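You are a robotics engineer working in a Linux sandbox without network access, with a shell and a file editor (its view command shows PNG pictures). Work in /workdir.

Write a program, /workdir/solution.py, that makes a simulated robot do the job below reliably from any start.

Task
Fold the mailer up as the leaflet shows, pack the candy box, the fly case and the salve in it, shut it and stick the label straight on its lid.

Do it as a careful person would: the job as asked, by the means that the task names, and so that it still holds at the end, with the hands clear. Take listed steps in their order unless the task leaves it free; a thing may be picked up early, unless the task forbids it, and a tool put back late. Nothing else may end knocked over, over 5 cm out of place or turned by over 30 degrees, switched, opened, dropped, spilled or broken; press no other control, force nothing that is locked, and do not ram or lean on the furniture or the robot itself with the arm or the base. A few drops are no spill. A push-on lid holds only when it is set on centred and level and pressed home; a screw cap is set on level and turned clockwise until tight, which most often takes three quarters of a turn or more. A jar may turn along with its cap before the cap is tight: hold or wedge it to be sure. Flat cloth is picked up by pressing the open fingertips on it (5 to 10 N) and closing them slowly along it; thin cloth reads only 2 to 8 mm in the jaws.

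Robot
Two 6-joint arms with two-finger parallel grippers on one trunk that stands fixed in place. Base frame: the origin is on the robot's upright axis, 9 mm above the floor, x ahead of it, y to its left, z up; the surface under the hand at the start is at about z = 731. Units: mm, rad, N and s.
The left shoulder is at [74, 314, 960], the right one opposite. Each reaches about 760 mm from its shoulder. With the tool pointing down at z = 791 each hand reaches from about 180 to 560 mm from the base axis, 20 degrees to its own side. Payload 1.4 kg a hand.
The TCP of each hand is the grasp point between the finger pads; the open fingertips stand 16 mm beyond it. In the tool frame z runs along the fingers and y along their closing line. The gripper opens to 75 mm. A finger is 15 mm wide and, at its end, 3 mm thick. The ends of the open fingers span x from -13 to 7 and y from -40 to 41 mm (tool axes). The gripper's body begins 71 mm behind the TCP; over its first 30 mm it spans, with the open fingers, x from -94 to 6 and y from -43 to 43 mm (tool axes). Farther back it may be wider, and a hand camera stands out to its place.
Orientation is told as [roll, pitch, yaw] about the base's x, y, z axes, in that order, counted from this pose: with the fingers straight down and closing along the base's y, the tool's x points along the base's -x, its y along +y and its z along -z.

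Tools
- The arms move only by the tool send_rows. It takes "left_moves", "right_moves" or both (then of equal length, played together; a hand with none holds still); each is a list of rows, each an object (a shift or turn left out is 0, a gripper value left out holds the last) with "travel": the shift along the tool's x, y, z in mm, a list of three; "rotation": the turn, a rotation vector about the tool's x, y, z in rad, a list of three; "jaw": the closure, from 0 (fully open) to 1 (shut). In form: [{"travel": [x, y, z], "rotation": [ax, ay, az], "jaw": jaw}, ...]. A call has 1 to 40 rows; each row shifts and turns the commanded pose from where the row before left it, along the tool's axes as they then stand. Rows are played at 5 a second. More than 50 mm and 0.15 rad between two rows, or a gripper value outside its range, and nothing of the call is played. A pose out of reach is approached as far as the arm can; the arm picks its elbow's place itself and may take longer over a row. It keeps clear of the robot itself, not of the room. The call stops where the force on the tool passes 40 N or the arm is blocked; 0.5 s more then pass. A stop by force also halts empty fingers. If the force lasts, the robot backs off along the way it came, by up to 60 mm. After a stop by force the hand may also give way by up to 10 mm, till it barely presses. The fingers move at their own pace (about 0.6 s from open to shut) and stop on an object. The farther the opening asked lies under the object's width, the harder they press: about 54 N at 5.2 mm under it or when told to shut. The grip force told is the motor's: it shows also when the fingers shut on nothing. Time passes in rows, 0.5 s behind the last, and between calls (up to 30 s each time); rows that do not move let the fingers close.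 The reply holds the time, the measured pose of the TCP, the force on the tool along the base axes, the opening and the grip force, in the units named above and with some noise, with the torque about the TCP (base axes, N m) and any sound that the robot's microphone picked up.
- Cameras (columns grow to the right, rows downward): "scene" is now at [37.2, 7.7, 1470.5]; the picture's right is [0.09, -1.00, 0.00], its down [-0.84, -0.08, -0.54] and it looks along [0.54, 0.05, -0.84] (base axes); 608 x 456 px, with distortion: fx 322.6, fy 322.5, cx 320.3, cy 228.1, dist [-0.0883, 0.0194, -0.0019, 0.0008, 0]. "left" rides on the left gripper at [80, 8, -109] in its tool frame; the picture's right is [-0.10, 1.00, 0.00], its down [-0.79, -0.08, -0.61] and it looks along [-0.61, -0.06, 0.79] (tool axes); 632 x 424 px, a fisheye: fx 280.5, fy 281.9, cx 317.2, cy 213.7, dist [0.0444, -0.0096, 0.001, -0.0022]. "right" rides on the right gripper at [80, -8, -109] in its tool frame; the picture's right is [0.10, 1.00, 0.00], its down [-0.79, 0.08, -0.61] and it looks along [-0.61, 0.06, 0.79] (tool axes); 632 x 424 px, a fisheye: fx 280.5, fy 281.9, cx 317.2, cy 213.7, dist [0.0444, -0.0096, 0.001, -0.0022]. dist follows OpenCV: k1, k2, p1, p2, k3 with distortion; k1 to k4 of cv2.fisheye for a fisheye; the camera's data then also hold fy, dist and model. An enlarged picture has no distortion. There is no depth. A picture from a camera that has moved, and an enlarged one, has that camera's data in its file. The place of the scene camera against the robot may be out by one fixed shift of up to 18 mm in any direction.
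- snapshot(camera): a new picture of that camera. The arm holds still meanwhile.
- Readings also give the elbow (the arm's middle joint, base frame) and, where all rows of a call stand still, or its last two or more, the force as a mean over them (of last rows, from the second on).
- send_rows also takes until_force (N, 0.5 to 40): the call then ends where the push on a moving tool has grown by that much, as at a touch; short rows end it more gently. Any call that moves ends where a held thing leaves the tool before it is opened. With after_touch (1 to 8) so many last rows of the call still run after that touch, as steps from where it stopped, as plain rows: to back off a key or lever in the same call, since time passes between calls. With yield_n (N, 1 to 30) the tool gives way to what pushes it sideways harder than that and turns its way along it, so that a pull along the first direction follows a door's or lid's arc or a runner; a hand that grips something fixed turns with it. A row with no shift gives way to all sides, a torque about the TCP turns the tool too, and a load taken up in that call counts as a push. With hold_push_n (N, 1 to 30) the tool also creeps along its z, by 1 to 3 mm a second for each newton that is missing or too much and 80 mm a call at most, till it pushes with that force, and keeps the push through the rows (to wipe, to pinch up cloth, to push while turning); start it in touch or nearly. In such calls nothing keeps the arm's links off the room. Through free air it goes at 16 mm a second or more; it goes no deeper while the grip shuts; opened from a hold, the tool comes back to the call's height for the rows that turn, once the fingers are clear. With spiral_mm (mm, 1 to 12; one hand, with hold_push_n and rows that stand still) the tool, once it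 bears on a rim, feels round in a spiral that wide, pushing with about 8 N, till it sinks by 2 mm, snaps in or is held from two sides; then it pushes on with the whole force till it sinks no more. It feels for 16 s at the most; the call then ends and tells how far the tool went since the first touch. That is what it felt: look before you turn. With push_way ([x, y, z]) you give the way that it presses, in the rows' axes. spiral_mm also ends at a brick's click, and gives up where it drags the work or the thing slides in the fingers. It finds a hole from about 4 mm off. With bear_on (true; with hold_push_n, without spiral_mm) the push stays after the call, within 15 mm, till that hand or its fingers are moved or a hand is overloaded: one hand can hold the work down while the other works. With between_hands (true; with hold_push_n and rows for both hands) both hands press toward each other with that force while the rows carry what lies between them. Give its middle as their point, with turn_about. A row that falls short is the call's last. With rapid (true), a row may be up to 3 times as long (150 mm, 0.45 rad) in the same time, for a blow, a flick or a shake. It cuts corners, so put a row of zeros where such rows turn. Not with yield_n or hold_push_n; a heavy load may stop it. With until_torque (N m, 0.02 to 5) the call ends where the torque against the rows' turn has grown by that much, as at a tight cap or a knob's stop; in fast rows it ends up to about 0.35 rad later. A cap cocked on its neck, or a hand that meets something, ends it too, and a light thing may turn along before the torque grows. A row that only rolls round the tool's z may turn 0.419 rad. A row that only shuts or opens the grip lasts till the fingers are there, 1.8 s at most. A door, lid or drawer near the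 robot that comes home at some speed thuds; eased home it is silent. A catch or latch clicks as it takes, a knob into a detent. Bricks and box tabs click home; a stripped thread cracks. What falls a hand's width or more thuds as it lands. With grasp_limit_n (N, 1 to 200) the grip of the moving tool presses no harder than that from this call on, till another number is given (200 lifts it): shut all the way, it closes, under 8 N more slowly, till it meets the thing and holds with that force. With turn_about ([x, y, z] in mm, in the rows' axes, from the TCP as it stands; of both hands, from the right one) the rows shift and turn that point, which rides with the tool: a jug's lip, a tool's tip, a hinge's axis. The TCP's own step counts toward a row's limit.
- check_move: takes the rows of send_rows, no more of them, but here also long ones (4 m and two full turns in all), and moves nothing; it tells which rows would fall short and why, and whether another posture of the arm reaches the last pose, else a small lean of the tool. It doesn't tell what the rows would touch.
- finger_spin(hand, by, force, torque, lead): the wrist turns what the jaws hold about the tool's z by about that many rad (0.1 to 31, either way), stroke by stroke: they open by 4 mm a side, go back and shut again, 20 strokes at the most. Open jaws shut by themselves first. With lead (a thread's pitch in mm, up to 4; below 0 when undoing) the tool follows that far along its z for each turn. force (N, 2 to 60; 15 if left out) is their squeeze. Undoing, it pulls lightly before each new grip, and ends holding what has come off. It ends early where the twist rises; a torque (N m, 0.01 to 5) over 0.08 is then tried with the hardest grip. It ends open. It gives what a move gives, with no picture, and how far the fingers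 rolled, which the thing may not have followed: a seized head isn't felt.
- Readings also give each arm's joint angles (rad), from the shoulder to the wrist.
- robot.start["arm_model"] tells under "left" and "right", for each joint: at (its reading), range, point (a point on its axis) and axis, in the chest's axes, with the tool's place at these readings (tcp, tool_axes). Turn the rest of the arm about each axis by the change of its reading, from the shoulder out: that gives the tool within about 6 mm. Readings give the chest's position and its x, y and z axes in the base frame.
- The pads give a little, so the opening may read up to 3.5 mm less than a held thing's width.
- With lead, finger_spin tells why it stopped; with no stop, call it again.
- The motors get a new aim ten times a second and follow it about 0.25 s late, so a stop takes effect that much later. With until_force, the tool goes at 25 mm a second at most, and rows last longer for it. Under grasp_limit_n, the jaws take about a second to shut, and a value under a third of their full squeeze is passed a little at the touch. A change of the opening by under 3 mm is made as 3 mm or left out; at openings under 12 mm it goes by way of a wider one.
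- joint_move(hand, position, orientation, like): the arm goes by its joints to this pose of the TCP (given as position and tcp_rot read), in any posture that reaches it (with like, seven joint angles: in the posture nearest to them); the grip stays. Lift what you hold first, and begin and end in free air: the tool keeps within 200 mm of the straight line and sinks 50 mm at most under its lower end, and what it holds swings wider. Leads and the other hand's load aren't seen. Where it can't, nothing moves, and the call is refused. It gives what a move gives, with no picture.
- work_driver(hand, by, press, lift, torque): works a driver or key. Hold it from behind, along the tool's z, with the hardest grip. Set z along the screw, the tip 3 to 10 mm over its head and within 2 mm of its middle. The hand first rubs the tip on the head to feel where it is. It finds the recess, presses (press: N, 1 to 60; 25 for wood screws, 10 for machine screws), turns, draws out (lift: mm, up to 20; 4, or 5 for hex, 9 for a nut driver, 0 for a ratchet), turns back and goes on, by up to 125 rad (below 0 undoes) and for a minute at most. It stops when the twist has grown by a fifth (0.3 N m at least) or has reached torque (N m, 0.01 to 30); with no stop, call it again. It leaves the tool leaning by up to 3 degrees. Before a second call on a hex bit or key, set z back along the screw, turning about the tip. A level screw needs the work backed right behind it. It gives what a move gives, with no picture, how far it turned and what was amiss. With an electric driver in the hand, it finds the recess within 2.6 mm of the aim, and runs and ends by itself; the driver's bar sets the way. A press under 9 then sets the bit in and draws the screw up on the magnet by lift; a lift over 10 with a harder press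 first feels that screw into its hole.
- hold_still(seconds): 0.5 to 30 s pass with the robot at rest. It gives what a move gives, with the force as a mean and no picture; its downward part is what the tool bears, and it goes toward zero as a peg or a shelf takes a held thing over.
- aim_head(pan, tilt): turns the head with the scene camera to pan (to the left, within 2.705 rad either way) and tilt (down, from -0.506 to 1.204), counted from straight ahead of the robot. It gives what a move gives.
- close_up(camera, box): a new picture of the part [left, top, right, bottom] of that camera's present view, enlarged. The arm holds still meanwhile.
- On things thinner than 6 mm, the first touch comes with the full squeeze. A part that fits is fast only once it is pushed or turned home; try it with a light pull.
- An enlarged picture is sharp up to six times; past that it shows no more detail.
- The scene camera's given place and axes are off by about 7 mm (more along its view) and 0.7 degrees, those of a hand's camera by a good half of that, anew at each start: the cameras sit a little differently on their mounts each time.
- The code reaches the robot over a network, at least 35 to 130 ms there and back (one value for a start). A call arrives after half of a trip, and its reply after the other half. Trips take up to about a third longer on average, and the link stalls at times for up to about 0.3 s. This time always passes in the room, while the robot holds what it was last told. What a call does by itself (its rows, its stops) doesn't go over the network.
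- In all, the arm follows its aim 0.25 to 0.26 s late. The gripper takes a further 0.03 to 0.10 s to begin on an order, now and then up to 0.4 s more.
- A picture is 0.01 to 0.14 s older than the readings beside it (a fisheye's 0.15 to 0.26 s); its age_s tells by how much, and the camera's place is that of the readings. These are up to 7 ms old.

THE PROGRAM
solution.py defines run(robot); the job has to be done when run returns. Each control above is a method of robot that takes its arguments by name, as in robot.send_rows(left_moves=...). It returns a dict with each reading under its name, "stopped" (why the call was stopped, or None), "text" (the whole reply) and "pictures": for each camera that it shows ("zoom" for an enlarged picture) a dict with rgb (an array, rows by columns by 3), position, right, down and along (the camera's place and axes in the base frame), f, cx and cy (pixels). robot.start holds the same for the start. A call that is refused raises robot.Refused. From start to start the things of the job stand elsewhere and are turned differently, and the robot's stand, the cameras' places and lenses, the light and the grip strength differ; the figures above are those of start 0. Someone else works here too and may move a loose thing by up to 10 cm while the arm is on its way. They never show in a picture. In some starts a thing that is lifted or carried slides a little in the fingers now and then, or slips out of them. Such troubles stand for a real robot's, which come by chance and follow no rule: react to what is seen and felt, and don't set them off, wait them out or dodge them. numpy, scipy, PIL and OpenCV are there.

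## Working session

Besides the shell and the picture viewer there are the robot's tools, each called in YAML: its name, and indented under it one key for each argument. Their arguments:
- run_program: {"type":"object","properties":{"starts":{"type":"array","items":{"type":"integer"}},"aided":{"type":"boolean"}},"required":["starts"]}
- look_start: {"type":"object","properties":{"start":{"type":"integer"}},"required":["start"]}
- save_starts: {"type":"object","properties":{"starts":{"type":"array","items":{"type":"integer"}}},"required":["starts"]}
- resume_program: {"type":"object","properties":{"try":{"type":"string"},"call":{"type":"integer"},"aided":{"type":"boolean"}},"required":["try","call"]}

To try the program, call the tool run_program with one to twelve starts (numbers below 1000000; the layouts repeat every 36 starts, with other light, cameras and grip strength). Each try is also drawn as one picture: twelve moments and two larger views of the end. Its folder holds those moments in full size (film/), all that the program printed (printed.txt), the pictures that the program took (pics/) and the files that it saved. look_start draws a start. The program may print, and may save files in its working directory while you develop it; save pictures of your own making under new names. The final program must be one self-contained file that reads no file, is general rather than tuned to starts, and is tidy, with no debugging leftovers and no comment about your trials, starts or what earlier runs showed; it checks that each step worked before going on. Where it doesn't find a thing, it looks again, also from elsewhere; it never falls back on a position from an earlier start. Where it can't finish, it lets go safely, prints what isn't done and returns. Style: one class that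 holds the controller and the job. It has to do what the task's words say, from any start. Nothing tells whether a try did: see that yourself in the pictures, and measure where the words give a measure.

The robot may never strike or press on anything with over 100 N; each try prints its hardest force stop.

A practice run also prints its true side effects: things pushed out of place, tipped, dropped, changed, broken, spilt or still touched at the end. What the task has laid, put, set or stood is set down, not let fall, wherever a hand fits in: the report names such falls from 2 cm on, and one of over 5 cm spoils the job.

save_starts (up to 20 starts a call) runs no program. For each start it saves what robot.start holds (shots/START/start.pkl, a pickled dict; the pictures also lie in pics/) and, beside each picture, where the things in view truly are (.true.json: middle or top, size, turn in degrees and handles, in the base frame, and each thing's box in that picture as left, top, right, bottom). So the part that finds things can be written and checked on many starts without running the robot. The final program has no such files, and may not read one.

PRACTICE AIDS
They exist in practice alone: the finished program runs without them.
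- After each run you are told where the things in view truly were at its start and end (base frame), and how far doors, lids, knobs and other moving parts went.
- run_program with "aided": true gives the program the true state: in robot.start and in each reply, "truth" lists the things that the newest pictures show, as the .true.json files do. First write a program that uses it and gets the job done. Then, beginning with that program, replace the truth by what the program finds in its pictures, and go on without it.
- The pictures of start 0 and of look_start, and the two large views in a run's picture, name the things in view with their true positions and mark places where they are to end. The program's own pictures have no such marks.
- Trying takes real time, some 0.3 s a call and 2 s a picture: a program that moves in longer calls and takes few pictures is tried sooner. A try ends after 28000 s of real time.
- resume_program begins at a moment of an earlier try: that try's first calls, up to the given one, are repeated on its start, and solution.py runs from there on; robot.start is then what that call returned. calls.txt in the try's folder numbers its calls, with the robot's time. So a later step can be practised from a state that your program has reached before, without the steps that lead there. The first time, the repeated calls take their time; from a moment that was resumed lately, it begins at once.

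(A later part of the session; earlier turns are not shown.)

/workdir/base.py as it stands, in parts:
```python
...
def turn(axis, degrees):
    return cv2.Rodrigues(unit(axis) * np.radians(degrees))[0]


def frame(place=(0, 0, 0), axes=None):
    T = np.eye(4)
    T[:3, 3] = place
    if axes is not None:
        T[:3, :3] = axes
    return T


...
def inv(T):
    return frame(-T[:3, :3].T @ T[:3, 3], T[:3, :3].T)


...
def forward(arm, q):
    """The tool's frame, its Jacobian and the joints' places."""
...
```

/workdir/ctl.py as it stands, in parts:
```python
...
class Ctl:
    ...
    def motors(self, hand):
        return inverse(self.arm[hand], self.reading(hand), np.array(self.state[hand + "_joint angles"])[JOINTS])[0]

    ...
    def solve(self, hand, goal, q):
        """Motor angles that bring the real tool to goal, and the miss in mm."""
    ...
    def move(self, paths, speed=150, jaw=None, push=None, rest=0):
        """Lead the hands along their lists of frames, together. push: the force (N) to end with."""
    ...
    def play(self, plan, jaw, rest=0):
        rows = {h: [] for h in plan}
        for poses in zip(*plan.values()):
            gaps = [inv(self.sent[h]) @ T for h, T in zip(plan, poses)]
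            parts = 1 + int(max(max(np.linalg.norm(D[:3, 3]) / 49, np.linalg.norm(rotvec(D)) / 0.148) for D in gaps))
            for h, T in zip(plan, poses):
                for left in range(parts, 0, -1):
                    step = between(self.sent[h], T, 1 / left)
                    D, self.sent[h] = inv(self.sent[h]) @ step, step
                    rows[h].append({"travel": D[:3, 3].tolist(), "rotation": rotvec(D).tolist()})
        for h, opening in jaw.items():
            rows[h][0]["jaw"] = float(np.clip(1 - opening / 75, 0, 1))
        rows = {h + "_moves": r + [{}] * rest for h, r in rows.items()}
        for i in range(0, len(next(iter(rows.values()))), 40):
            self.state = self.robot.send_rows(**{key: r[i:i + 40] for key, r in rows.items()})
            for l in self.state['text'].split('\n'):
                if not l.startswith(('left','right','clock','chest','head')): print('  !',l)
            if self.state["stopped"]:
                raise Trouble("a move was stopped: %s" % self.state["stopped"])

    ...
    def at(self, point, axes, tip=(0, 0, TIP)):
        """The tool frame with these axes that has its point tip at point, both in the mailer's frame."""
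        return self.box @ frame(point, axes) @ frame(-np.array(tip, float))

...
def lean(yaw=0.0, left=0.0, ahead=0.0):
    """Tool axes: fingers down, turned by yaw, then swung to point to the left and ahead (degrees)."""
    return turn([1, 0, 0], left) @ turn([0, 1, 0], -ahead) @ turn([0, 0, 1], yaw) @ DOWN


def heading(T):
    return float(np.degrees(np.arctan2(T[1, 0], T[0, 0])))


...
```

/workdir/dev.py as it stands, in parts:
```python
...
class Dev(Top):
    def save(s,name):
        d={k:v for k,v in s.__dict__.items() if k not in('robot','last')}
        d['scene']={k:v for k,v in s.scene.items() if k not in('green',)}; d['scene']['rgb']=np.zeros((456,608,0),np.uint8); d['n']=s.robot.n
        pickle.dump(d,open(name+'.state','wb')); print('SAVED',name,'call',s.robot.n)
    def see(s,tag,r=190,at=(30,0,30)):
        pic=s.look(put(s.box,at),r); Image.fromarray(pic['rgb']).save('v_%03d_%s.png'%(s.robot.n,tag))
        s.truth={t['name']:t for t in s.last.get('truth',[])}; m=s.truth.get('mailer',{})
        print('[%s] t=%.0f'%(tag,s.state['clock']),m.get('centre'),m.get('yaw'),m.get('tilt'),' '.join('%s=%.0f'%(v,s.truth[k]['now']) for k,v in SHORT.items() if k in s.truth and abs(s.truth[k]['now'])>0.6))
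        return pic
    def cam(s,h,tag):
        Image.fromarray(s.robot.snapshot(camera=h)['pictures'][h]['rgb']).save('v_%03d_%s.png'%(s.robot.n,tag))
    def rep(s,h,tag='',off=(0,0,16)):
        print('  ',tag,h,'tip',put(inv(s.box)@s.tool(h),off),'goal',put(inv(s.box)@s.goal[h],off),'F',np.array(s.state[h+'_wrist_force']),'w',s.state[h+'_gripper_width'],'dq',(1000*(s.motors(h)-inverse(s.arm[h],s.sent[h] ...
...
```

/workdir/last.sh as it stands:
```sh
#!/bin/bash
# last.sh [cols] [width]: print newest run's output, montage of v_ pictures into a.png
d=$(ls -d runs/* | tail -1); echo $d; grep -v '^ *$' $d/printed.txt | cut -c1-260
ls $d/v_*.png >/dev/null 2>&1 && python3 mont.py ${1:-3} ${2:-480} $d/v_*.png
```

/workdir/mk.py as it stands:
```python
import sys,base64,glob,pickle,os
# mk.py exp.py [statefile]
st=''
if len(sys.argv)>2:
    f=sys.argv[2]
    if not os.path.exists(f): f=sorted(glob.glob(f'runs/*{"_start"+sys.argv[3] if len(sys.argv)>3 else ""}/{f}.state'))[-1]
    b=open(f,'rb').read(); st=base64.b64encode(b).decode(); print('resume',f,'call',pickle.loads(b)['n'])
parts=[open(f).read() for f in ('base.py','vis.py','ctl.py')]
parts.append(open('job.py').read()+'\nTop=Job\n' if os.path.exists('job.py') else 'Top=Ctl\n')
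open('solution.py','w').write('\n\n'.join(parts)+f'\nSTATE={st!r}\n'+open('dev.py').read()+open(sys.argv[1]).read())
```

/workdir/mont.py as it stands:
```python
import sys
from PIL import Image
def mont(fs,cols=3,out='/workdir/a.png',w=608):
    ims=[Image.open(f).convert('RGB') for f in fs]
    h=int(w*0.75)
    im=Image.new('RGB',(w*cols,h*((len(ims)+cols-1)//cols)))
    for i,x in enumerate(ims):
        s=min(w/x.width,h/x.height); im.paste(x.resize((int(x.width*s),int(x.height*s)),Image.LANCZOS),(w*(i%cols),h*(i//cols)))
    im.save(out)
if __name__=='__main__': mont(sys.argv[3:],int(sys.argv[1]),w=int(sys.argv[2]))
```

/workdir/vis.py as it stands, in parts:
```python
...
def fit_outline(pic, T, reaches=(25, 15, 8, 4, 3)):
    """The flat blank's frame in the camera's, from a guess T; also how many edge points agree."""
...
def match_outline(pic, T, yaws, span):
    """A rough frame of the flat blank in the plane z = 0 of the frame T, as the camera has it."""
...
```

View /workdir/a.png

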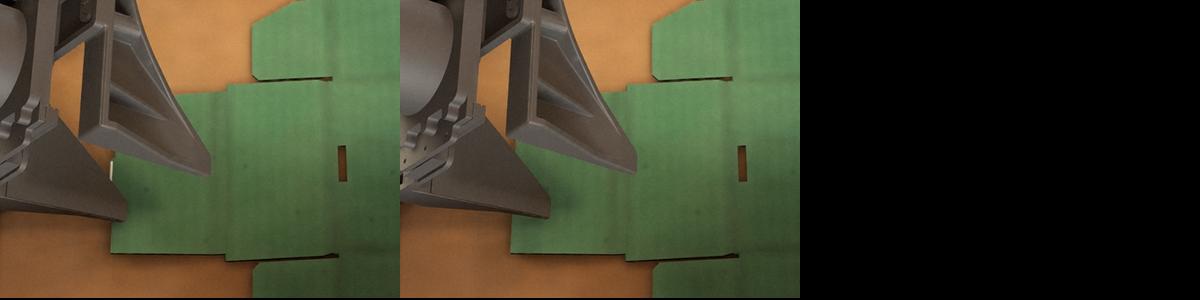

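```bash
cd /workdir && cat > off.py <<'E'
import os,pickle,glob
for f in ('base.py','vis.py','ctl.py'): exec(open(f).read())
Top=Ctl
if os.path.exists('job.py'): exec(open('job.py').read()); Top=Job
np.set_printoptions(precision=2,suppress=True,linewidth=200)
def load(f):
    j=Top.__new__(Top); j.__dict__.update(pickle.load(open(f,'rb'))); return j
E
python3 - <<'E'
exec(open('off.py').read())
j=load('runs/009_start1/a.state')
q=j.q['left']; print(q,j.motors('left'))
for p in ([-25,219,1],[-25,205,1],[-25,190,5]):
    q,m=j.solve('left',j.at(p,lean(0,-48,0),(0,37.5,16)),q); print(q,m); print(forward(j.arm['left'],q)[2])
E
cat > e.py <<'E'
def exp(j):
    L,R='left','right'
    B=lean(0,-48,0); tp=(0,37.5,16)
    j.move({L:j.at([-25,222,20],B,tp)}); j.rep(L,'',tp); print(j.state['text'])
    print(j.robot.check_move(left_moves=[dict(travel=(j.sent[L][:3,:3].T@[0,0,-5]).tolist())]*4)['text'])
    j.move({L:j.at([-25,219,1],B,tp)},speed=20); j.rep(L,'',tp);print(j.state['text']); j.see('a',200,(0,300,60)); j.cam(R,'c')
E
python3 mk.py e.py runs/009_start1/a.state
```

```text
[0.   0.3  2.57 0.01 0.61 0.23] [ 0.03  0.28  2.58 -0.    0.63  0.26]
[-0.07  0.4   2.55  0.06  0.72  0.09] 0.00011016073659320126
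[[  59.7   300.2   919.3 ]
 [  79.68  301.53  960.2 ]
 [ 181.47  308.54 1203.68]
 [ 287.3   315.79  974.75]
 [ 336.38  319.15  906.77]
 [ 302.31  290.14  878.46]]
[-0.01  0.39  2.56 -0.02  0.72  0.17] 0.0012452156198601077
[[  59.7   300.2   919.3 ]
 [  79.72  300.34  960.2 ]
 [ 180.8   301.28 1204.08]
 [ 284.65  302.2   974.14]
 [ 338.17  302.67  909.51]
 [ 304.39  275.91  878.74]]
[ 0.05  0.37  2.57 -0.07  0.73  0.26] 0.001525539000312407
[[  59.7   300.2   919.3 ]
 [  79.69  299.09  960.2 ]
 [ 175.87  293.95 1206.  ]
 [ 282.17  288.23  977.24]
 [ 339.81  285.11  916.33]
 [ 306.63  260.66  883.09]]
resume runs/009_start1/a.state call 65
```

resume_program:
  try: "009_start1"
  call: 65
  aided: true

```text
start 1: the program ran to its end; ended at 88 s after 5 calls; force stops 0; side effects: gift mailer is still touched; picture: runs/011_start1/film.png
truly, at the start (base frame, mm): mailer middle [334.0, -14.0, 750.0], turned -82.0 degrees; candy box middle [303.0, 291.0, 757.0], turned 119.0 degrees; mailer inside top [338.0, -13.0, 752.0], turned -82.0 degrees; fly case middle [405.0, 400.0, 757.0], turned 48.0 degrees; salve middle [405.0, 266.0, 757.0], turned -130.0 degrees; label middle [383.0, -327.0, 824.0], turned -67.0 degrees; mailer front wall middle [255.0, -25.0, 750.0], turned to 0.0 degrees (shut 90.0, open 0.0); mailer left inner wall middle [307.0, 170.0, 750.0], turned to -0.0 degrees (shut 90.0, open 0.0); mailer right front ear middle [272.0, -137.0, 750.0], turned to -0.0 degrees (shut 90.0, open 0.0); mailer left wall top middle [312.0, 139.0, 750.0], turned to -0.0 degrees (shut 90.0, open 0.0); mailer right outer wall middle [352.0, -135.0, 750.0], turned to -0.0 degrees (shut 90.0, open 0.0); mailer left outer wall middle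 [317.0, 107.0, 750.0], turned to -0.0 degrees (shut 90.0, open 0.0); mailer right wall top middle [356.0, -167.0, 750.0], turned to -0.0 degrees (shut 90.0, open 0.0); mailer left front ear middle [240.0, 86.0, 750.0], turned to -0.0 degrees (shut 90.0, open 0.0); mailer left back ear middle [396.0, 109.0, 750.0], turned to 0.0 degrees (shut 90.0, open 0.0); mailer back wall middle [414.0, -2.0, 750.0], turned to -0.0 degrees (shut 90.0, open 0.0)
truly, at the end (base frame, mm): mailer middle [334.0, -14.0, 750.0], turned -82.0 degrees; candy box middle [303.0, 291.0, 757.0], turned 119.0 degrees; mailer inside top [338.0, -14.0, 752.0], turned -82.0 degrees; fly case middle [405.0, 400.0, 757.0], turned 48.0 degrees; salve middle [405.0, 266.0, 757.0], turned -130.0 degrees; label middle [383.0, -327.0, 824.0], turned -67.0 degrees; mailer left inner wall middle [308.0, 170.0, 752.0], turned to 1.3 degrees (shut 90.0, open 0.0); mailer left wall top middle [312.0, 139.0, 751.0], turned to 1.2 degrees (shut 90.0, open 0.0); mailer front wall middle [255.0, -26.0, 750.0], turned to 0.0 degrees (shut 90.0, open 0.0); mailer back wall middle [414.0, -3.0, 750.0], turned to 0.0 degrees (shut 90.0, open 0.0); mailer left outer wall middle [317.0, 107.0, 751.0], turned to 0.3 degrees (shut 90.0, open 0.0); mailer right outer wall middle [352.0, -135.0, 750.0], turned to 0.0 degrees (shut 90.0, open 0.0); mailer left front ear middle [240.0, 86.0, 750.0], turned to 0.0 degrees (shut 90.0, open 0.0); mailer right front ear middle [272.0, -137.0, 750.0], turned to 0.0 degrees (shut 90.0, open 0.0); mailer right back ear middle [429.0, -114.0, 750.0], turned to 0.0 degrees (shut 90.0, open 0.0); mailer right wall top middle [356.0, -167.0, 750.0], turned to -0.0 degrees (shut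 90.0, open 0.0)
truly, parts that move: mailer front wall turns from 90 (shut) to 0 (open) degrees: 0 at the start, 0 to 0 on the way, 0 at the end; mailer left inner wall turns from 90 (shut) to 0 (open) degrees: -0 at the start, -0 to 1.3 on the way, 1.3 at the end; mailer right front ear turns from 90 (shut) to 0 (open) degrees: -0 at the start, -0 to -0 on the way, 0 at the end; mailer left wall top turns from 90 (shut) to 0 (open) degrees: -0 at the start, -0 to 1.2 on the way, 1.2 at the end; mailer right outer wall turns from 90 (shut) to 0 (open) degrees: -0 at the start, -0 to -0 on the way, 0 at the end; mailer left outer wall turns from 90 (shut) to 0 (open) degrees: -0 at the start, -0 to 0.3 on the way, 0.3 at the end; mailer right wall top turns from 90 (shut) to 0 (open) degrees: -0 at the start, -0 to -0 on the way, -0 at the end; mailer left front ear turns from 90 (shut) to 0 (open) degrees: -0 at the start, -0 to -0 on the way, 0 at the end
```

```bash
cd /workdir && ./last.sh 3 500 | grep -v -e ^right -e ^chest
```

```text
runs/011_start1
    left tip [-23.8 221.2  18.8] goal [-25. 222.  20.] F [-1.  -1.7  3.1] w 75.0 dq [ 26. -21.   8. -20.  21.  33.]
clock: 85.7
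left_position: [278.6, 188.0, 807.7]
left_tcp_rot: [-0.833, -0.075, 0.122]
left_wrist_force: [-1.0, -1.7, 3.1]
left_ft_torque: [-0.02, 0.0, 0.06]
left_gripper_width: 75.0
left_grip_force: 0.0
left_joint angles: [-0.061, 0.302, 0.0, 2.538, 0.159, 0.744, 0.091]
left_elbow: [158.1, 305.9, 1211.8]
left joints allow a turn about the tool's z of: [2.269, -2.094]
head pan, tilt: [0.079, 1.049]
left hand would fall short: row 3, 4 (row 3: the arm would meet the robot's body; short by 5.0 mm and 0.0 rad; no clear posture reaches the last pose from here; it does with the tool turned by [-0.192, 0.105, -0.14] rad about the base axes)
    left tip [-25.5 220.1  12.9] goal [-25. 219.   1.] F [0.2 0.9 1.1] w 75.0 dq [ 10. -84. -12.  73.  22.  12.]
clock: 87.1
left_position: [277.2, 186.6, 801.8]
left_tcp_rot: [-0.832, -0.07, 0.126]
left_wrist_force: [0.2, 0.9, 1.1]
left_ft_torque: [-0.03, 0.07, -0.02]
left_gripper_width: 75.0
left_grip_force: 0.1
left_joint angles: [-0.056, 0.326, 0.0, 2.548, 0.122, 0.745, 0.103]
left_elbow: [163.9, 305.9, 1210.2]
left hand out of reach, approached as far as the arm can: row 3 (row 3: the arm would meet the robot's body; short by 4.0 mm and 0.0 rad)
left joints allow a turn about the tool's z of: [0.0, -2.094]
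head pan, tilt: [0.079, 1.049]
[a] t=87 [334.0, -14.0, 750.0] -82.0 0 Lt=1 Li=1
```

View /workdir/a.png

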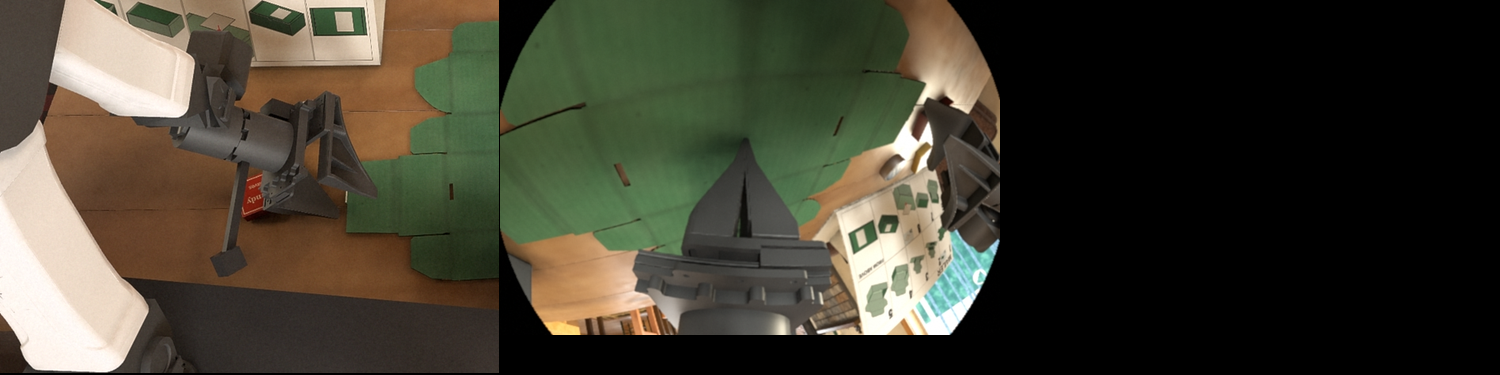

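```bash
cd /workdir && sed -i "s/if not l.startswith(('left','right','clock','chest','head'))/if not l.startswith(('left_','right_','left joints','right joints','clock','chest','head'))/" ctl.py
cat > e.py <<'E'
def exp(j):
    L,R='left','right'
    B=lean(0,-48,0); tp=(0,37.5,16)
    j.move({},push={R:(0,0,-5)})
    j.move({R:frame([70,0,0])@j.goal[R]},speed=40,push={R:(2,0,-5)}); j.rep(R)
    j.move({},push={R:(0,0,-15)})
    pic=j.see('drag',240); T,g,f=fit_outline(pic,match_outline(pic,pic['T']@j.box,range(-30,31,3),100)); b=inv(pic['T'])@T; print(g,f,b)
    j.box=frame([b[0,3],b[1,3],j.box[2,3]],turn([0,0,1],heading(b)))
    j.move({L:j.at([-25,222,20],B,tp)})
    j.move({L:j.at([-25,219,1.5],B,tp)},speed=20); j.rep(L,'',tp)
    j.move({L:j.at([-25,205,1.5],B,tp)},speed=10,push={L:(0,-4,0)}); j.rep(L,'',tp); j.see('in',70,(0,160,30))
    j.move({L:j.at([-25,190,5],B,tp)},speed=15,push={L:(0,-2,0)}); j.rep(L,'',tp); j.see('in',70,(0,160,30))
    j.save('under')
    if j.truth['mailer left outer wall']['now']<3: return
    j.move({L:j.at([-25,170,6],B,tp)},speed=25); j.rep(L,'',tp); j.see('in',70,(0,160,30))
    j.move({L:j.at([-25,165,40],B,tp)},speed=25); j.rep(L,'',tp); j.see('in',70,(0,160,30))
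    j.move({L:[j.at([-25,200,10],B,tp),j.at([-25,222,6],B,tp)]},speed=25); j.rep(L,'',tp); j.see('out',70,(0,160,30))
    j.save('a')
E
python3 mk.py e.py runs/009_start1/a.state
```

```text
resume runs/009_start1/a.state call 65
```

resume_program:
  try: "009_start1"
  call: 65
  aided: true

```text
start 1: the program ran to its end; ended at 97 s after 10 calls; force stops 0; side effects: gift mailer is still touched; gift mailer left inner is still touched; picture: runs/012_start1/film.png
truly, at the start (base frame, mm): mailer middle [334.0, -14.0, 750.0], turned -82.0 degrees; candy box middle [303.0, 291.0, 757.0], turned 119.0 degrees; mailer inside top [338.0, -13.0, 752.0], turned -82.0 degrees; fly case middle [405.0, 400.0, 757.0], turned 48.0 degrees; salve middle [405.0, 266.0, 757.0], turned -130.0 degrees; label middle [383.0, -327.0, 824.0], turned -67.0 degrees; mailer front wall middle [255.0, -25.0, 750.0], turned to 0.0 degrees (shut 90.0, open 0.0); mailer left inner wall middle [307.0, 170.0, 750.0], turned to -0.0 degrees (shut 90.0, open 0.0); mailer right front ear middle [272.0, -137.0, 750.0], turned to -0.0 degrees (shut 90.0, open 0.0); mailer left wall top middle [312.0, 139.0, 750.0], turned to -0.0 degrees (shut 90.0, open 0.0); mailer right outer wall middle [352.0, -135.0, 750.0], turned to -0.0 degrees (shut 90.0, open 0.0); mailer left outer wall middle [317.0, 107.0, 750.0], turned to -0.0 degrees (shut 90.0, open 0.0); mailer right wall top middle [356.0, -167.0, 750.0], turned to -0.0 degrees (shut 90.0, open 0.0); mailer left front ear middle [240.0, 86.0, 750.0], turned to -0.0 degrees (shut 90.0, open 0.0); mailer left back ear middle [396.0, 109.0, 750.0], turned to 0.0 degrees (shut 90.0, open 0.0); mailer back wall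 middle [414.0, -2.0, 750.0], turned to -0.0 degrees (shut 90.0, open 0.0)
truly, at the end (base frame, mm): mailer middle [385.0, -8.0, 750.0], turned -81.0 degrees; candy box middle [303.0, 291.0, 757.0], turned 119.0 degrees; mailer inside top [389.0, -8.0, 752.0], turned -81.0 degrees; fly case middle [405.0, 400.0, 757.0], turned 48.0 degrees; salve middle [405.0, 266.0, 757.0], turned -130.0 degrees; label middle [383.0, -327.0, 824.0], turned -67.0 degrees; mailer left inner wall middle [356.0, 176.0, 751.0], turned to 0.8 degrees (shut 90.0, open 0.0); mailer left wall top middle [361.0, 145.0, 750.0], turned to 0.8 degrees (shut 90.0, open 0.0); mailer back wall middle [465.0, 4.0, 750.0], turned to 0.0 degrees (shut 90.0, open 0.0); mailer front wall middle [306.0, -21.0, 750.0], turned to 0.0 degrees (shut 90.0, open 0.0); mailer left outer wall middle [366.0, 113.0, 750.0], turned to 0.0 degrees (shut 90.0, open 0.0); mailer left front ear middle [289.0, 91.0, 750.0], turned to 0.0 degrees (shut 90.0, open 0.0); mailer right outer wall middle [404.0, -129.0, 750.0], turned to 0.0 degrees (shut 90.0, open 0.0); mailer right back ear middle [481.0, -107.0, 750.0], turned to 0.0 degrees (shut 90.0, open 0.0); mailer right front ear middle [324.0, -132.0, 750.0], turned to 0.0 degrees (shut 90.0, open 0.0); mailer left back ear middle [446.0, 115.0, 750.0], turned to 0.0 degrees (shut 90.0, open 0.0)
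truly, parts that move: mailer front wall turns from 90 (shut) to 0 (open) degrees: 0 at the start, 0 to 0 on the way, 0 at the end; mailer left inner wall turns from 90 (shut) to 0 (open) degrees: -0 at the start, -0 to 1.3 on the way, 0.8 at the end; mailer right front ear turns from 90 (shut) to 0 (open) degrees: -0 at the start, -0 to -0 on the way, 0 at the end; mailer left wall top turns from 90 (shut) to 0 (open) degrees: -0 at the start, -0 to 1.2 on the way, 0.8 at the end; mailer right outer wall turns from 90 (shut) to 0 (open) degrees: -0 at the start, -0 to -0 on the way, 0 at the end; mailer left outer wall turns from 90 (shut) to 0 (open) degrees: -0 at the start, -0 to 0.3 on the way, 0 at the end; mailer right wall top turns from 90 (shut) to 0 (open) degrees: -0 at the start, -0 to -0 on the way, -0 at the end; mailer left front ear turns from 90 (shut) to 0 (open) degrees: -0 at the start, -0 to -0 on the way, 0 at the end
```

```bash
cd /workdir && ./last.sh 3 400
```

```text
runs/012_start1
    right tip [57.4 -7.5  2.5] goal [69.3 -9.7  1.5] F [-6.  -1.6  6.4] w 0.0 dq [  9. -33.   4.  47. -84.  16.]
[drag] t=89 [385.0, -8.0, 750.0] -81.0 0 Lt=1 Li=1
198 207 [[  1.   -0.1   0.  383.3]
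 [  0.1   1.   -0.  -13.4]
 [ -0.    0.    1.  756.7]
 [  0.    0.    0.    1. ]]
    left tip [-26.  219.6   2.1] goal [-25.  219.    1.5] F [-0.2  2.4  5.3] w 74.9 dq [  9. -29.  -5.  13.  23.  16.]
    left tip [-25.  210.4   2.9] goal [-25.  205.    1.5] F [0.5 9.8 4.8] w 75.0 dq [-17. -16. -10.  47.  72.   0.]
[in] t=94 [385.0, -8.0, 750.0] -81.0 0 Lt=1 Li=1
    left tip [-24.9 209.3   2.9] goal [-25. 190.   5.] F [ 0.9 12.3  5.5] w 75.0 dq [-32. -14. -11.  82. 102. -14.]
[in] t=96 [385.0, -8.0, 750.0] -81.0 0 Lt=1 Li=1
SAVED under call 75
```

View /workdir/a.png

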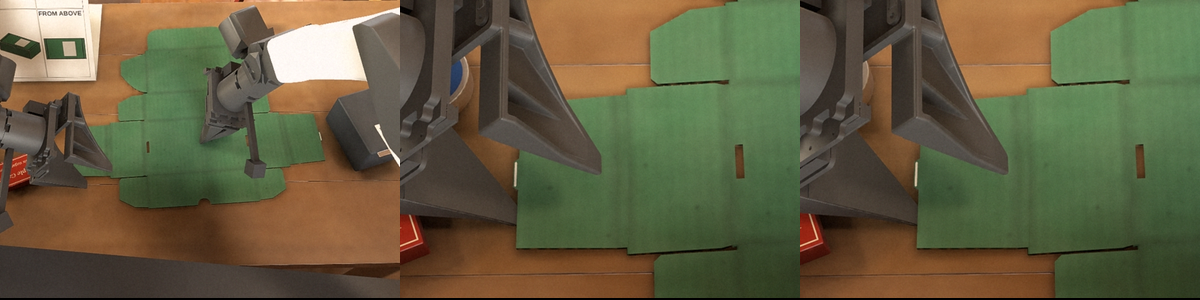

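```bash
cd /workdir && cat > e.py <<'E'
def exp(j):
    L,R='left','right'
    B=lean(0,-48,0); tp=(0,37.5,16)
    j.move({L:j.at([-25,210,2],B,tp)},speed=30,push={L:(0,-6,0)})
    def arc(a0,a1,f=6):
        an=np.radians(np.linspace(a0,a1,5)[1:])
        j.move({L:[j.at([-25,155+56*np.cos(a),2+56*np.sin(a)],B,tp) for a in an]},speed=30,push={L:[(0,-f*np.cos(a),-f*np.sin(a)) for a in an]})
        j.rep(L,a1,tp); j.see('lift',70,(0,160,30))
    for a0,a1 in ((0,15),(15,35),(35,55),(55,75),(75,90)): arc(a0,a1)
    j.move({L:j.at([-25,170,90],B,tp)},speed=25);j.see('out',70,(0,160,30))
    j.state=j.robot.hold_still(seconds=5); j.see('rel',70,(0,160,30))
    j.save('a')
E
python3 mk.py e.py under
```

```text
resume runs/012_start1/under.state call 75
```

resume_program:
  try: "012_start1"
  call: 75
  aided: true

```text
start 1: the program ran to its end; ended at 115 s after 15 calls; force stops 0; side effects: gift mailer is still touched; picture: runs/013_start1/film.png
truly, at the start (base frame, mm): mailer middle [334.0, -14.0, 750.0], turned -82.0 degrees; candy box middle [303.0, 291.0, 757.0], turned 119.0 degrees; mailer inside top [338.0, -13.0, 752.0], turned -82.0 degrees; fly case middle [405.0, 400.0, 757.0], turned 48.0 degrees; salve middle [405.0, 266.0, 757.0], turned -130.0 degrees; label middle [383.0, -327.0, 824.0], turned -67.0 degrees; mailer front wall middle [255.0, -25.0, 750.0], turned to 0.0 degrees (shut 90.0, open 0.0); mailer left inner wall middle [307.0, 170.0, 750.0], turned to -0.0 degrees (shut 90.0, open 0.0); mailer right front ear middle [272.0, -137.0, 750.0], turned to -0.0 degrees (shut 90.0, open 0.0); mailer left wall top middle [312.0, 139.0, 750.0], turned to -0.0 degrees (shut 90.0, open 0.0); mailer right outer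 wall middle [352.0, -135.0, 750.0], turned to -0.0 degrees (shut 90.0, open 0.0); mailer left outer wall middle [317.0, 107.0, 750.0], turned to -0.0 degrees (shut 90.0, open 0.0); mailer right wall top middle [356.0, -167.0, 750.0], turned to -0.0 degrees (shut 90.0, open 0.0); mailer left front ear middle [240.0, 86.0, 750.0], turned to -0.0 degrees (shut 90.0, open 0.0); mailer left back ear middle [396.0, 109.0, 750.0], turned to 0.0 degrees (shut 90.0, open 0.0); mailer back wall middle [414.0, -2.0, 750.0], turned to -0.0 degrees (shut 90.0, open 0.0)
truly, at the end (base frame, mm): mailer middle [385.0, -8.0, 750.0], turned -81.0 degrees; candy box middle [303.0, 291.0, 757.0], turned 119.0 degrees; mailer inside top [389.0, -8.0, 752.0], turned -81.0 degrees; fly case middle [405.0, 400.0, 757.0], turned 48.0 degrees; salve middle [405.0, 266.0, 757.0], turned -130.0 degrees; label middle [383.0, -327.0, 824.0], turned -67.0 degrees; mailer back wall middle [465.0, 4.0, 750.0], turned to 0.0 degrees (shut 90.0, open 0.0); mailer front wall middle [306.0, -21.0, 750.0], turned to 0.0 degrees (shut 90.0, open 0.0); mailer right outer wall middle [404.0, -129.0, 750.0], turned to 0.0 degrees (shut 90.0, open 0.0); mailer right back ear middle [481.0, -107.0, 750.0], turned to 0.0 degrees (shut 90.0, open 0.0); mailer left wall top middle [361.0, 145.0, 750.0], turned to 0.6 degrees (shut 90.0, open 0.0); mailer left inner wall middle [356.0, 176.0, 751.0], turned to 0.7 degrees (shut 90.0, open 0.0); mailer left outer wall middle [366.0, 113.0, 750.0], turned to 0.0 degrees (shut 90.0, open 0.0); mailer right front ear middle [324.0, -132.0, 750.0], turned to 0.0 degrees (shut 90.0, open 0.0); mailer left front ear middle [289.0, 90.0, 750.0], turned to 0.0 degrees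 (shut 90.0, open 0.0); mailer right wall top middle [409.0, -161.0, 750.0], turned to -0.0 degrees (shut 90.0, open 0.0)
truly, parts that move: mailer front wall turns from 90 (shut) to 0 (open) degrees: 0 at the start, 0 to 0 on the way, 0 at the end; mailer left inner wall turns from 90 (shut) to 0 (open) degrees: -0 at the start, -0 to 2.2 on the way, 0.7 at the end; mailer right front ear turns from 90 (shut) to 0 (open) degrees: -0 at the start, -0 to -0 on the way, 0 at the end; mailer left wall top turns from 90 (shut) to 0 (open) degrees: -0 at the start, -0 to 2.5 on the way, 0.6 at the end; mailer right outer wall turns from 90 (shut) to 0 (open) degrees: -0 at the start, -0 to -0 on the way, 0 at the end; mailer left outer wall turns from 90 (shut) to 0 (open) degrees: -0 at the start, -0 to 3 on the way, 0 at the end; mailer right wall top turns from 90 (shut) to 0 (open) degrees: -0 at the start, -0 to -0 on the way, -0 at the end; mailer left front ear turns from 90 (shut) to 0 (open) degrees: -0 at the start, -0 to -0 on the way, 0 at the end
```

```bash
cd /workdir && ./last.sh 4 350
```

```text
runs/013_start1
   15 left tip [-25.1 209.5  13.3] goal [-25.  209.1  16.5] F [-0.7  5.1 -2.4] w 75.0 dq [-1.  7.  6.  3. 87. -2.]
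[lift] t=100 [385.0, -8.0, 750.0] -81.0 0 Lo=3 Lt=2 Li=2
   35 left tip [-24.8 199.4  28.7] goal [-25.  200.9  34.1] F [ 0.3  1.1 -2.1] w 75.0 dq [ 14.   3.   5. -13.  53.  11.]
[lift] t=101 [385.0, -8.0, 750.0] -81.0 0 Li=1
   55 left tip [-25.7 188.2  38.4] goal [-25.  187.1  47.9] F [ 0.3 -0.1 -1.9] w 75.0 dq [14. 12. -1. -2. 21.  4.]
[lift] t=103 [385.0, -8.0, 750.0] -81.0 0 Li=1
   75 left tip [-28.  177.3  42.1] goal [-25.  169.5  56.1] F [ 1.4  0.7 -1.8] w 75.0 dq [14. 10. -1. 14. 21.  3.]
[lift] t=105 [385.0, -8.0, 750.0] -81.0 0 Li=1
   90 left tip [-29.  167.9  40.9] goal [-25. 155.  58.] F [-0.2  0.7 -0.1] w 75.0 dq [14.  2. -2. 18. 26.  2.]
[lift] t=107 [385.0, -8.0, 750.0] -81.0 0 Li=1
[out] t=109 [385.0, -8.0, 750.0] -81.0 0 Li=1
[rel] t=115 [385.0, -8.0, 750.0] -81.0 0 Li=1
SAVED a call 90
```

```bash
cd /workdir && ls && cat base.py
```

```text
a.png
an1.py
an2.py
an3.py
an4.py
b.png
base.py
cal_all.pkl
ctl.py
dev.py
e.py
e1.py
geo.py
last.sh
m0.png
m1.png
m2.png
mk.py
mont.py
off.py
pics
rect.py
runs
shots
solution.py
start0
summ.py
top.py
vis.py
import numpy as np
import cv2
from scipy.optimize import least_squares
from scipy.spatial.transform import Rotation as Rot

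DOWN = np.diag([-1.0, 1.0, -1.0])
HANDS = ("left", "right")
TIP = 16.0


def unit(v):
    v = np.asarray(v, float)
    return v / np.linalg.norm(v, axis=-1, keepdims=True)


def turn(axis, degrees):
    return cv2.Rodrigues(unit(axis) * np.radians(degrees))[0]


def frame(place=(0, 0, 0), axes=None):
    T = np.eye(4)
    T[:3, 3] = place
    if axes is not None:
        T[:3, :3] = axes
    return T


def small(x):
    """The frame for a shift and a rotation vector."""
    return frame(x[:3], cv2.Rodrigues(np.array(x[3:6], float))[0])


def rotvec(R):
    return Rot.from_matrix(R[:3, :3]).as_rotvec()


def inv(T):
    return frame(-T[:3, :3].T @ T[:3, 3], T[:3, :3].T)


def put(T, points):
    return np.asarray(points, float) @ T[:3, :3].T + T[:3, 3]


def about(point, axis, degrees):
    R = turn(axis, degrees)
    return frame(np.asarray(point, float) - R @ point, R)


def between(A, B, t):
    R = cv2.Rodrigues(rotvec(A[:3, :3].T @ B[:3, :3]) * t)[0]
    return frame(A[:3, 3] + t * (B[:3, 3] - A[:3, 3]), A[:3, :3] @ R)


def camera_frame(pic):
    return frame(pic["position"], Rot.from_matrix(np.array([pic["right"], pic["down"], pic["along"]]).T).as_matrix())


def project(pic, points):
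    """Pixels of points that are given in the camera's frame."""
    x, y, z = np.moveaxis(np.asarray(points, float), -1, 0)
    k = pic.get("dist")
    if pic.get("model") == "fisheye":
        r = np.maximum(np.hypot(x, y), 1e-9)
        a = np.minimum(np.arctan2(r, z), 1.5)
        s = a * (1 + k[0] * a**2 + k[1] * a**4 + k[2] * a**6 + k[3] * a**8) / r
        u, v = x * s, y * s
    else:
        u, v = x / np.maximum(z, 1.0), y / np.maximum(z, 1.0)
        if k is not None:
            q = u * u + v * v
            s = 1 + k[0] * q + k[1] * q * q + k[4] * q**3
            u, v = (u * s + 2 * k[2] * u * v + k[3] * (q + 2 * u * u),
                    v * s + k[2] * (q + 2 * v * v) + 2 * k[3] * u * v)
    return np.stack([pic["cx"] + pic["f"] * u, pic["cy"] + pic.get("fy", pic["f"]) * v], -1)


def rays(pic, pixels):
    """Unit rays in the camera's frame through pixels."""
    p = np.asarray(pixels, float).reshape(-1, 1, 2)
    K = np.array([[pic["f"], 0, pic["cx"]], [0, pic.get("fy", pic["f"]), pic["cy"]], [0, 0, 1]])
    k = np.array(pic.get("dist", np.zeros(5)), float)
    undo = cv2.fisheye.undistortPoints if pic.get("model") == "fisheye" else cv2.undistortPoints
    return unit(np.c_[undo(p, K, k)[:, 0], np.ones(len(p))])


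def sample(image, pixels):
    p = np.asarray(pixels, np.float32)
    out = cv2.remap(image, p.reshape(-1, p.shape[-2], 2), None, cv2.INTER_LINEAR)
    return out.reshape(p.shape[:-1] + image.shape[2:])


JOINTS = [0, 1, 3, 4, 5, 6]


def arm_model(start, hand):
    m = start["arm_model"][hand]
    chest = np.array(start["chest position"])
    return dict(error=np.zeros((5, 6)), at=np.array(m["at"])[JOINTS], range=np.array(m["range"])[JOINTS],
                point=np.array(m["point"])[JOINTS] + chest, axis=unit(np.array(m["axis"])[JOINTS]),
                tool=frame(m["tcp"] + chest, Rot.from_matrix(np.array(m["tool_axes"]).T).as_matrix()))


def forward(arm, q):
    """The tool's frame, its Jacobian and the joints' places."""
    T = np.eye(4)
    axes, points = [], []
    for p, a, angle in zip(arm["point"], arm["axis"], q - arm["at"]):
        axes.append(T[:3, :3] @ a)
        points.append(put(T, p))
        R = cv2.Rodrigues(a * angle)[0]
        T = T @ frame(p - R @ p, R)
    T = T @ arm["tool"]
    axes, points = np.array(axes), np.array(points)
    return T, np.vstack([np.cross(axes, T[:3, 3] - points).T, axes.T]), points


def weight_torques(T, J, points):
    """About what the arm's own weight puts on each joint, in N m."""
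    masses = [(1, 1.5, points[1:3].mean(0)), (2, 1.0, points[2:4].mean(0)), (3, 0.45, points[4]),
              (4, 0.4, points[5]), (5, 0.7, put(T, [-40, 0, -90]))]
    torques = np.zeros(6)
    for last, mass, centre in masses:
        lever = centre - points
        torques[:last + 1] += 0.0098 * mass * (J[4] * lever[:, 0] - J[3] * lever[:, 1])[:last + 1]
    return torques


def true_tool(arm, q, error=None):
    """Where the tool really is at the motor angles q: base, joint zeros, sag and play corrected."""
    e = arm["error"] if error is None else error
    g = weight_torques(*forward(arm, q))
    return small(e[0]) @ forward(arm, q + e[1] + e[2] * g + e[3] * np.tanh(g / 0.1))[0]


def inverse(arm, goal, q):
    """Joint angles near q for a tool frame, and by how much (mm) they miss it."""
    weight = np.array([1, 1, 1, 200, 200, 200.0])
    for _ in range(40):
        T, J, _ = forward(arm, q)
        miss = weight * np.r_[goal[:3, 3] - T[:3, 3], cv2.Rodrigues(goal[:3, :3] @ T[:3, :3].T)[0].ravel()]
        if np.linalg.norm(miss) < 0.05:
            break
        J = J * weight[:, None]
        step = np.linalg.solve(J.T @ J + 20 * np.eye(6), J.T @ miss)
        q = np.clip(q + step * min(1, 0.4 / np.abs(step).max()), *arm["range"].T)
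    return q, float(np.linalg.norm(miss))
```

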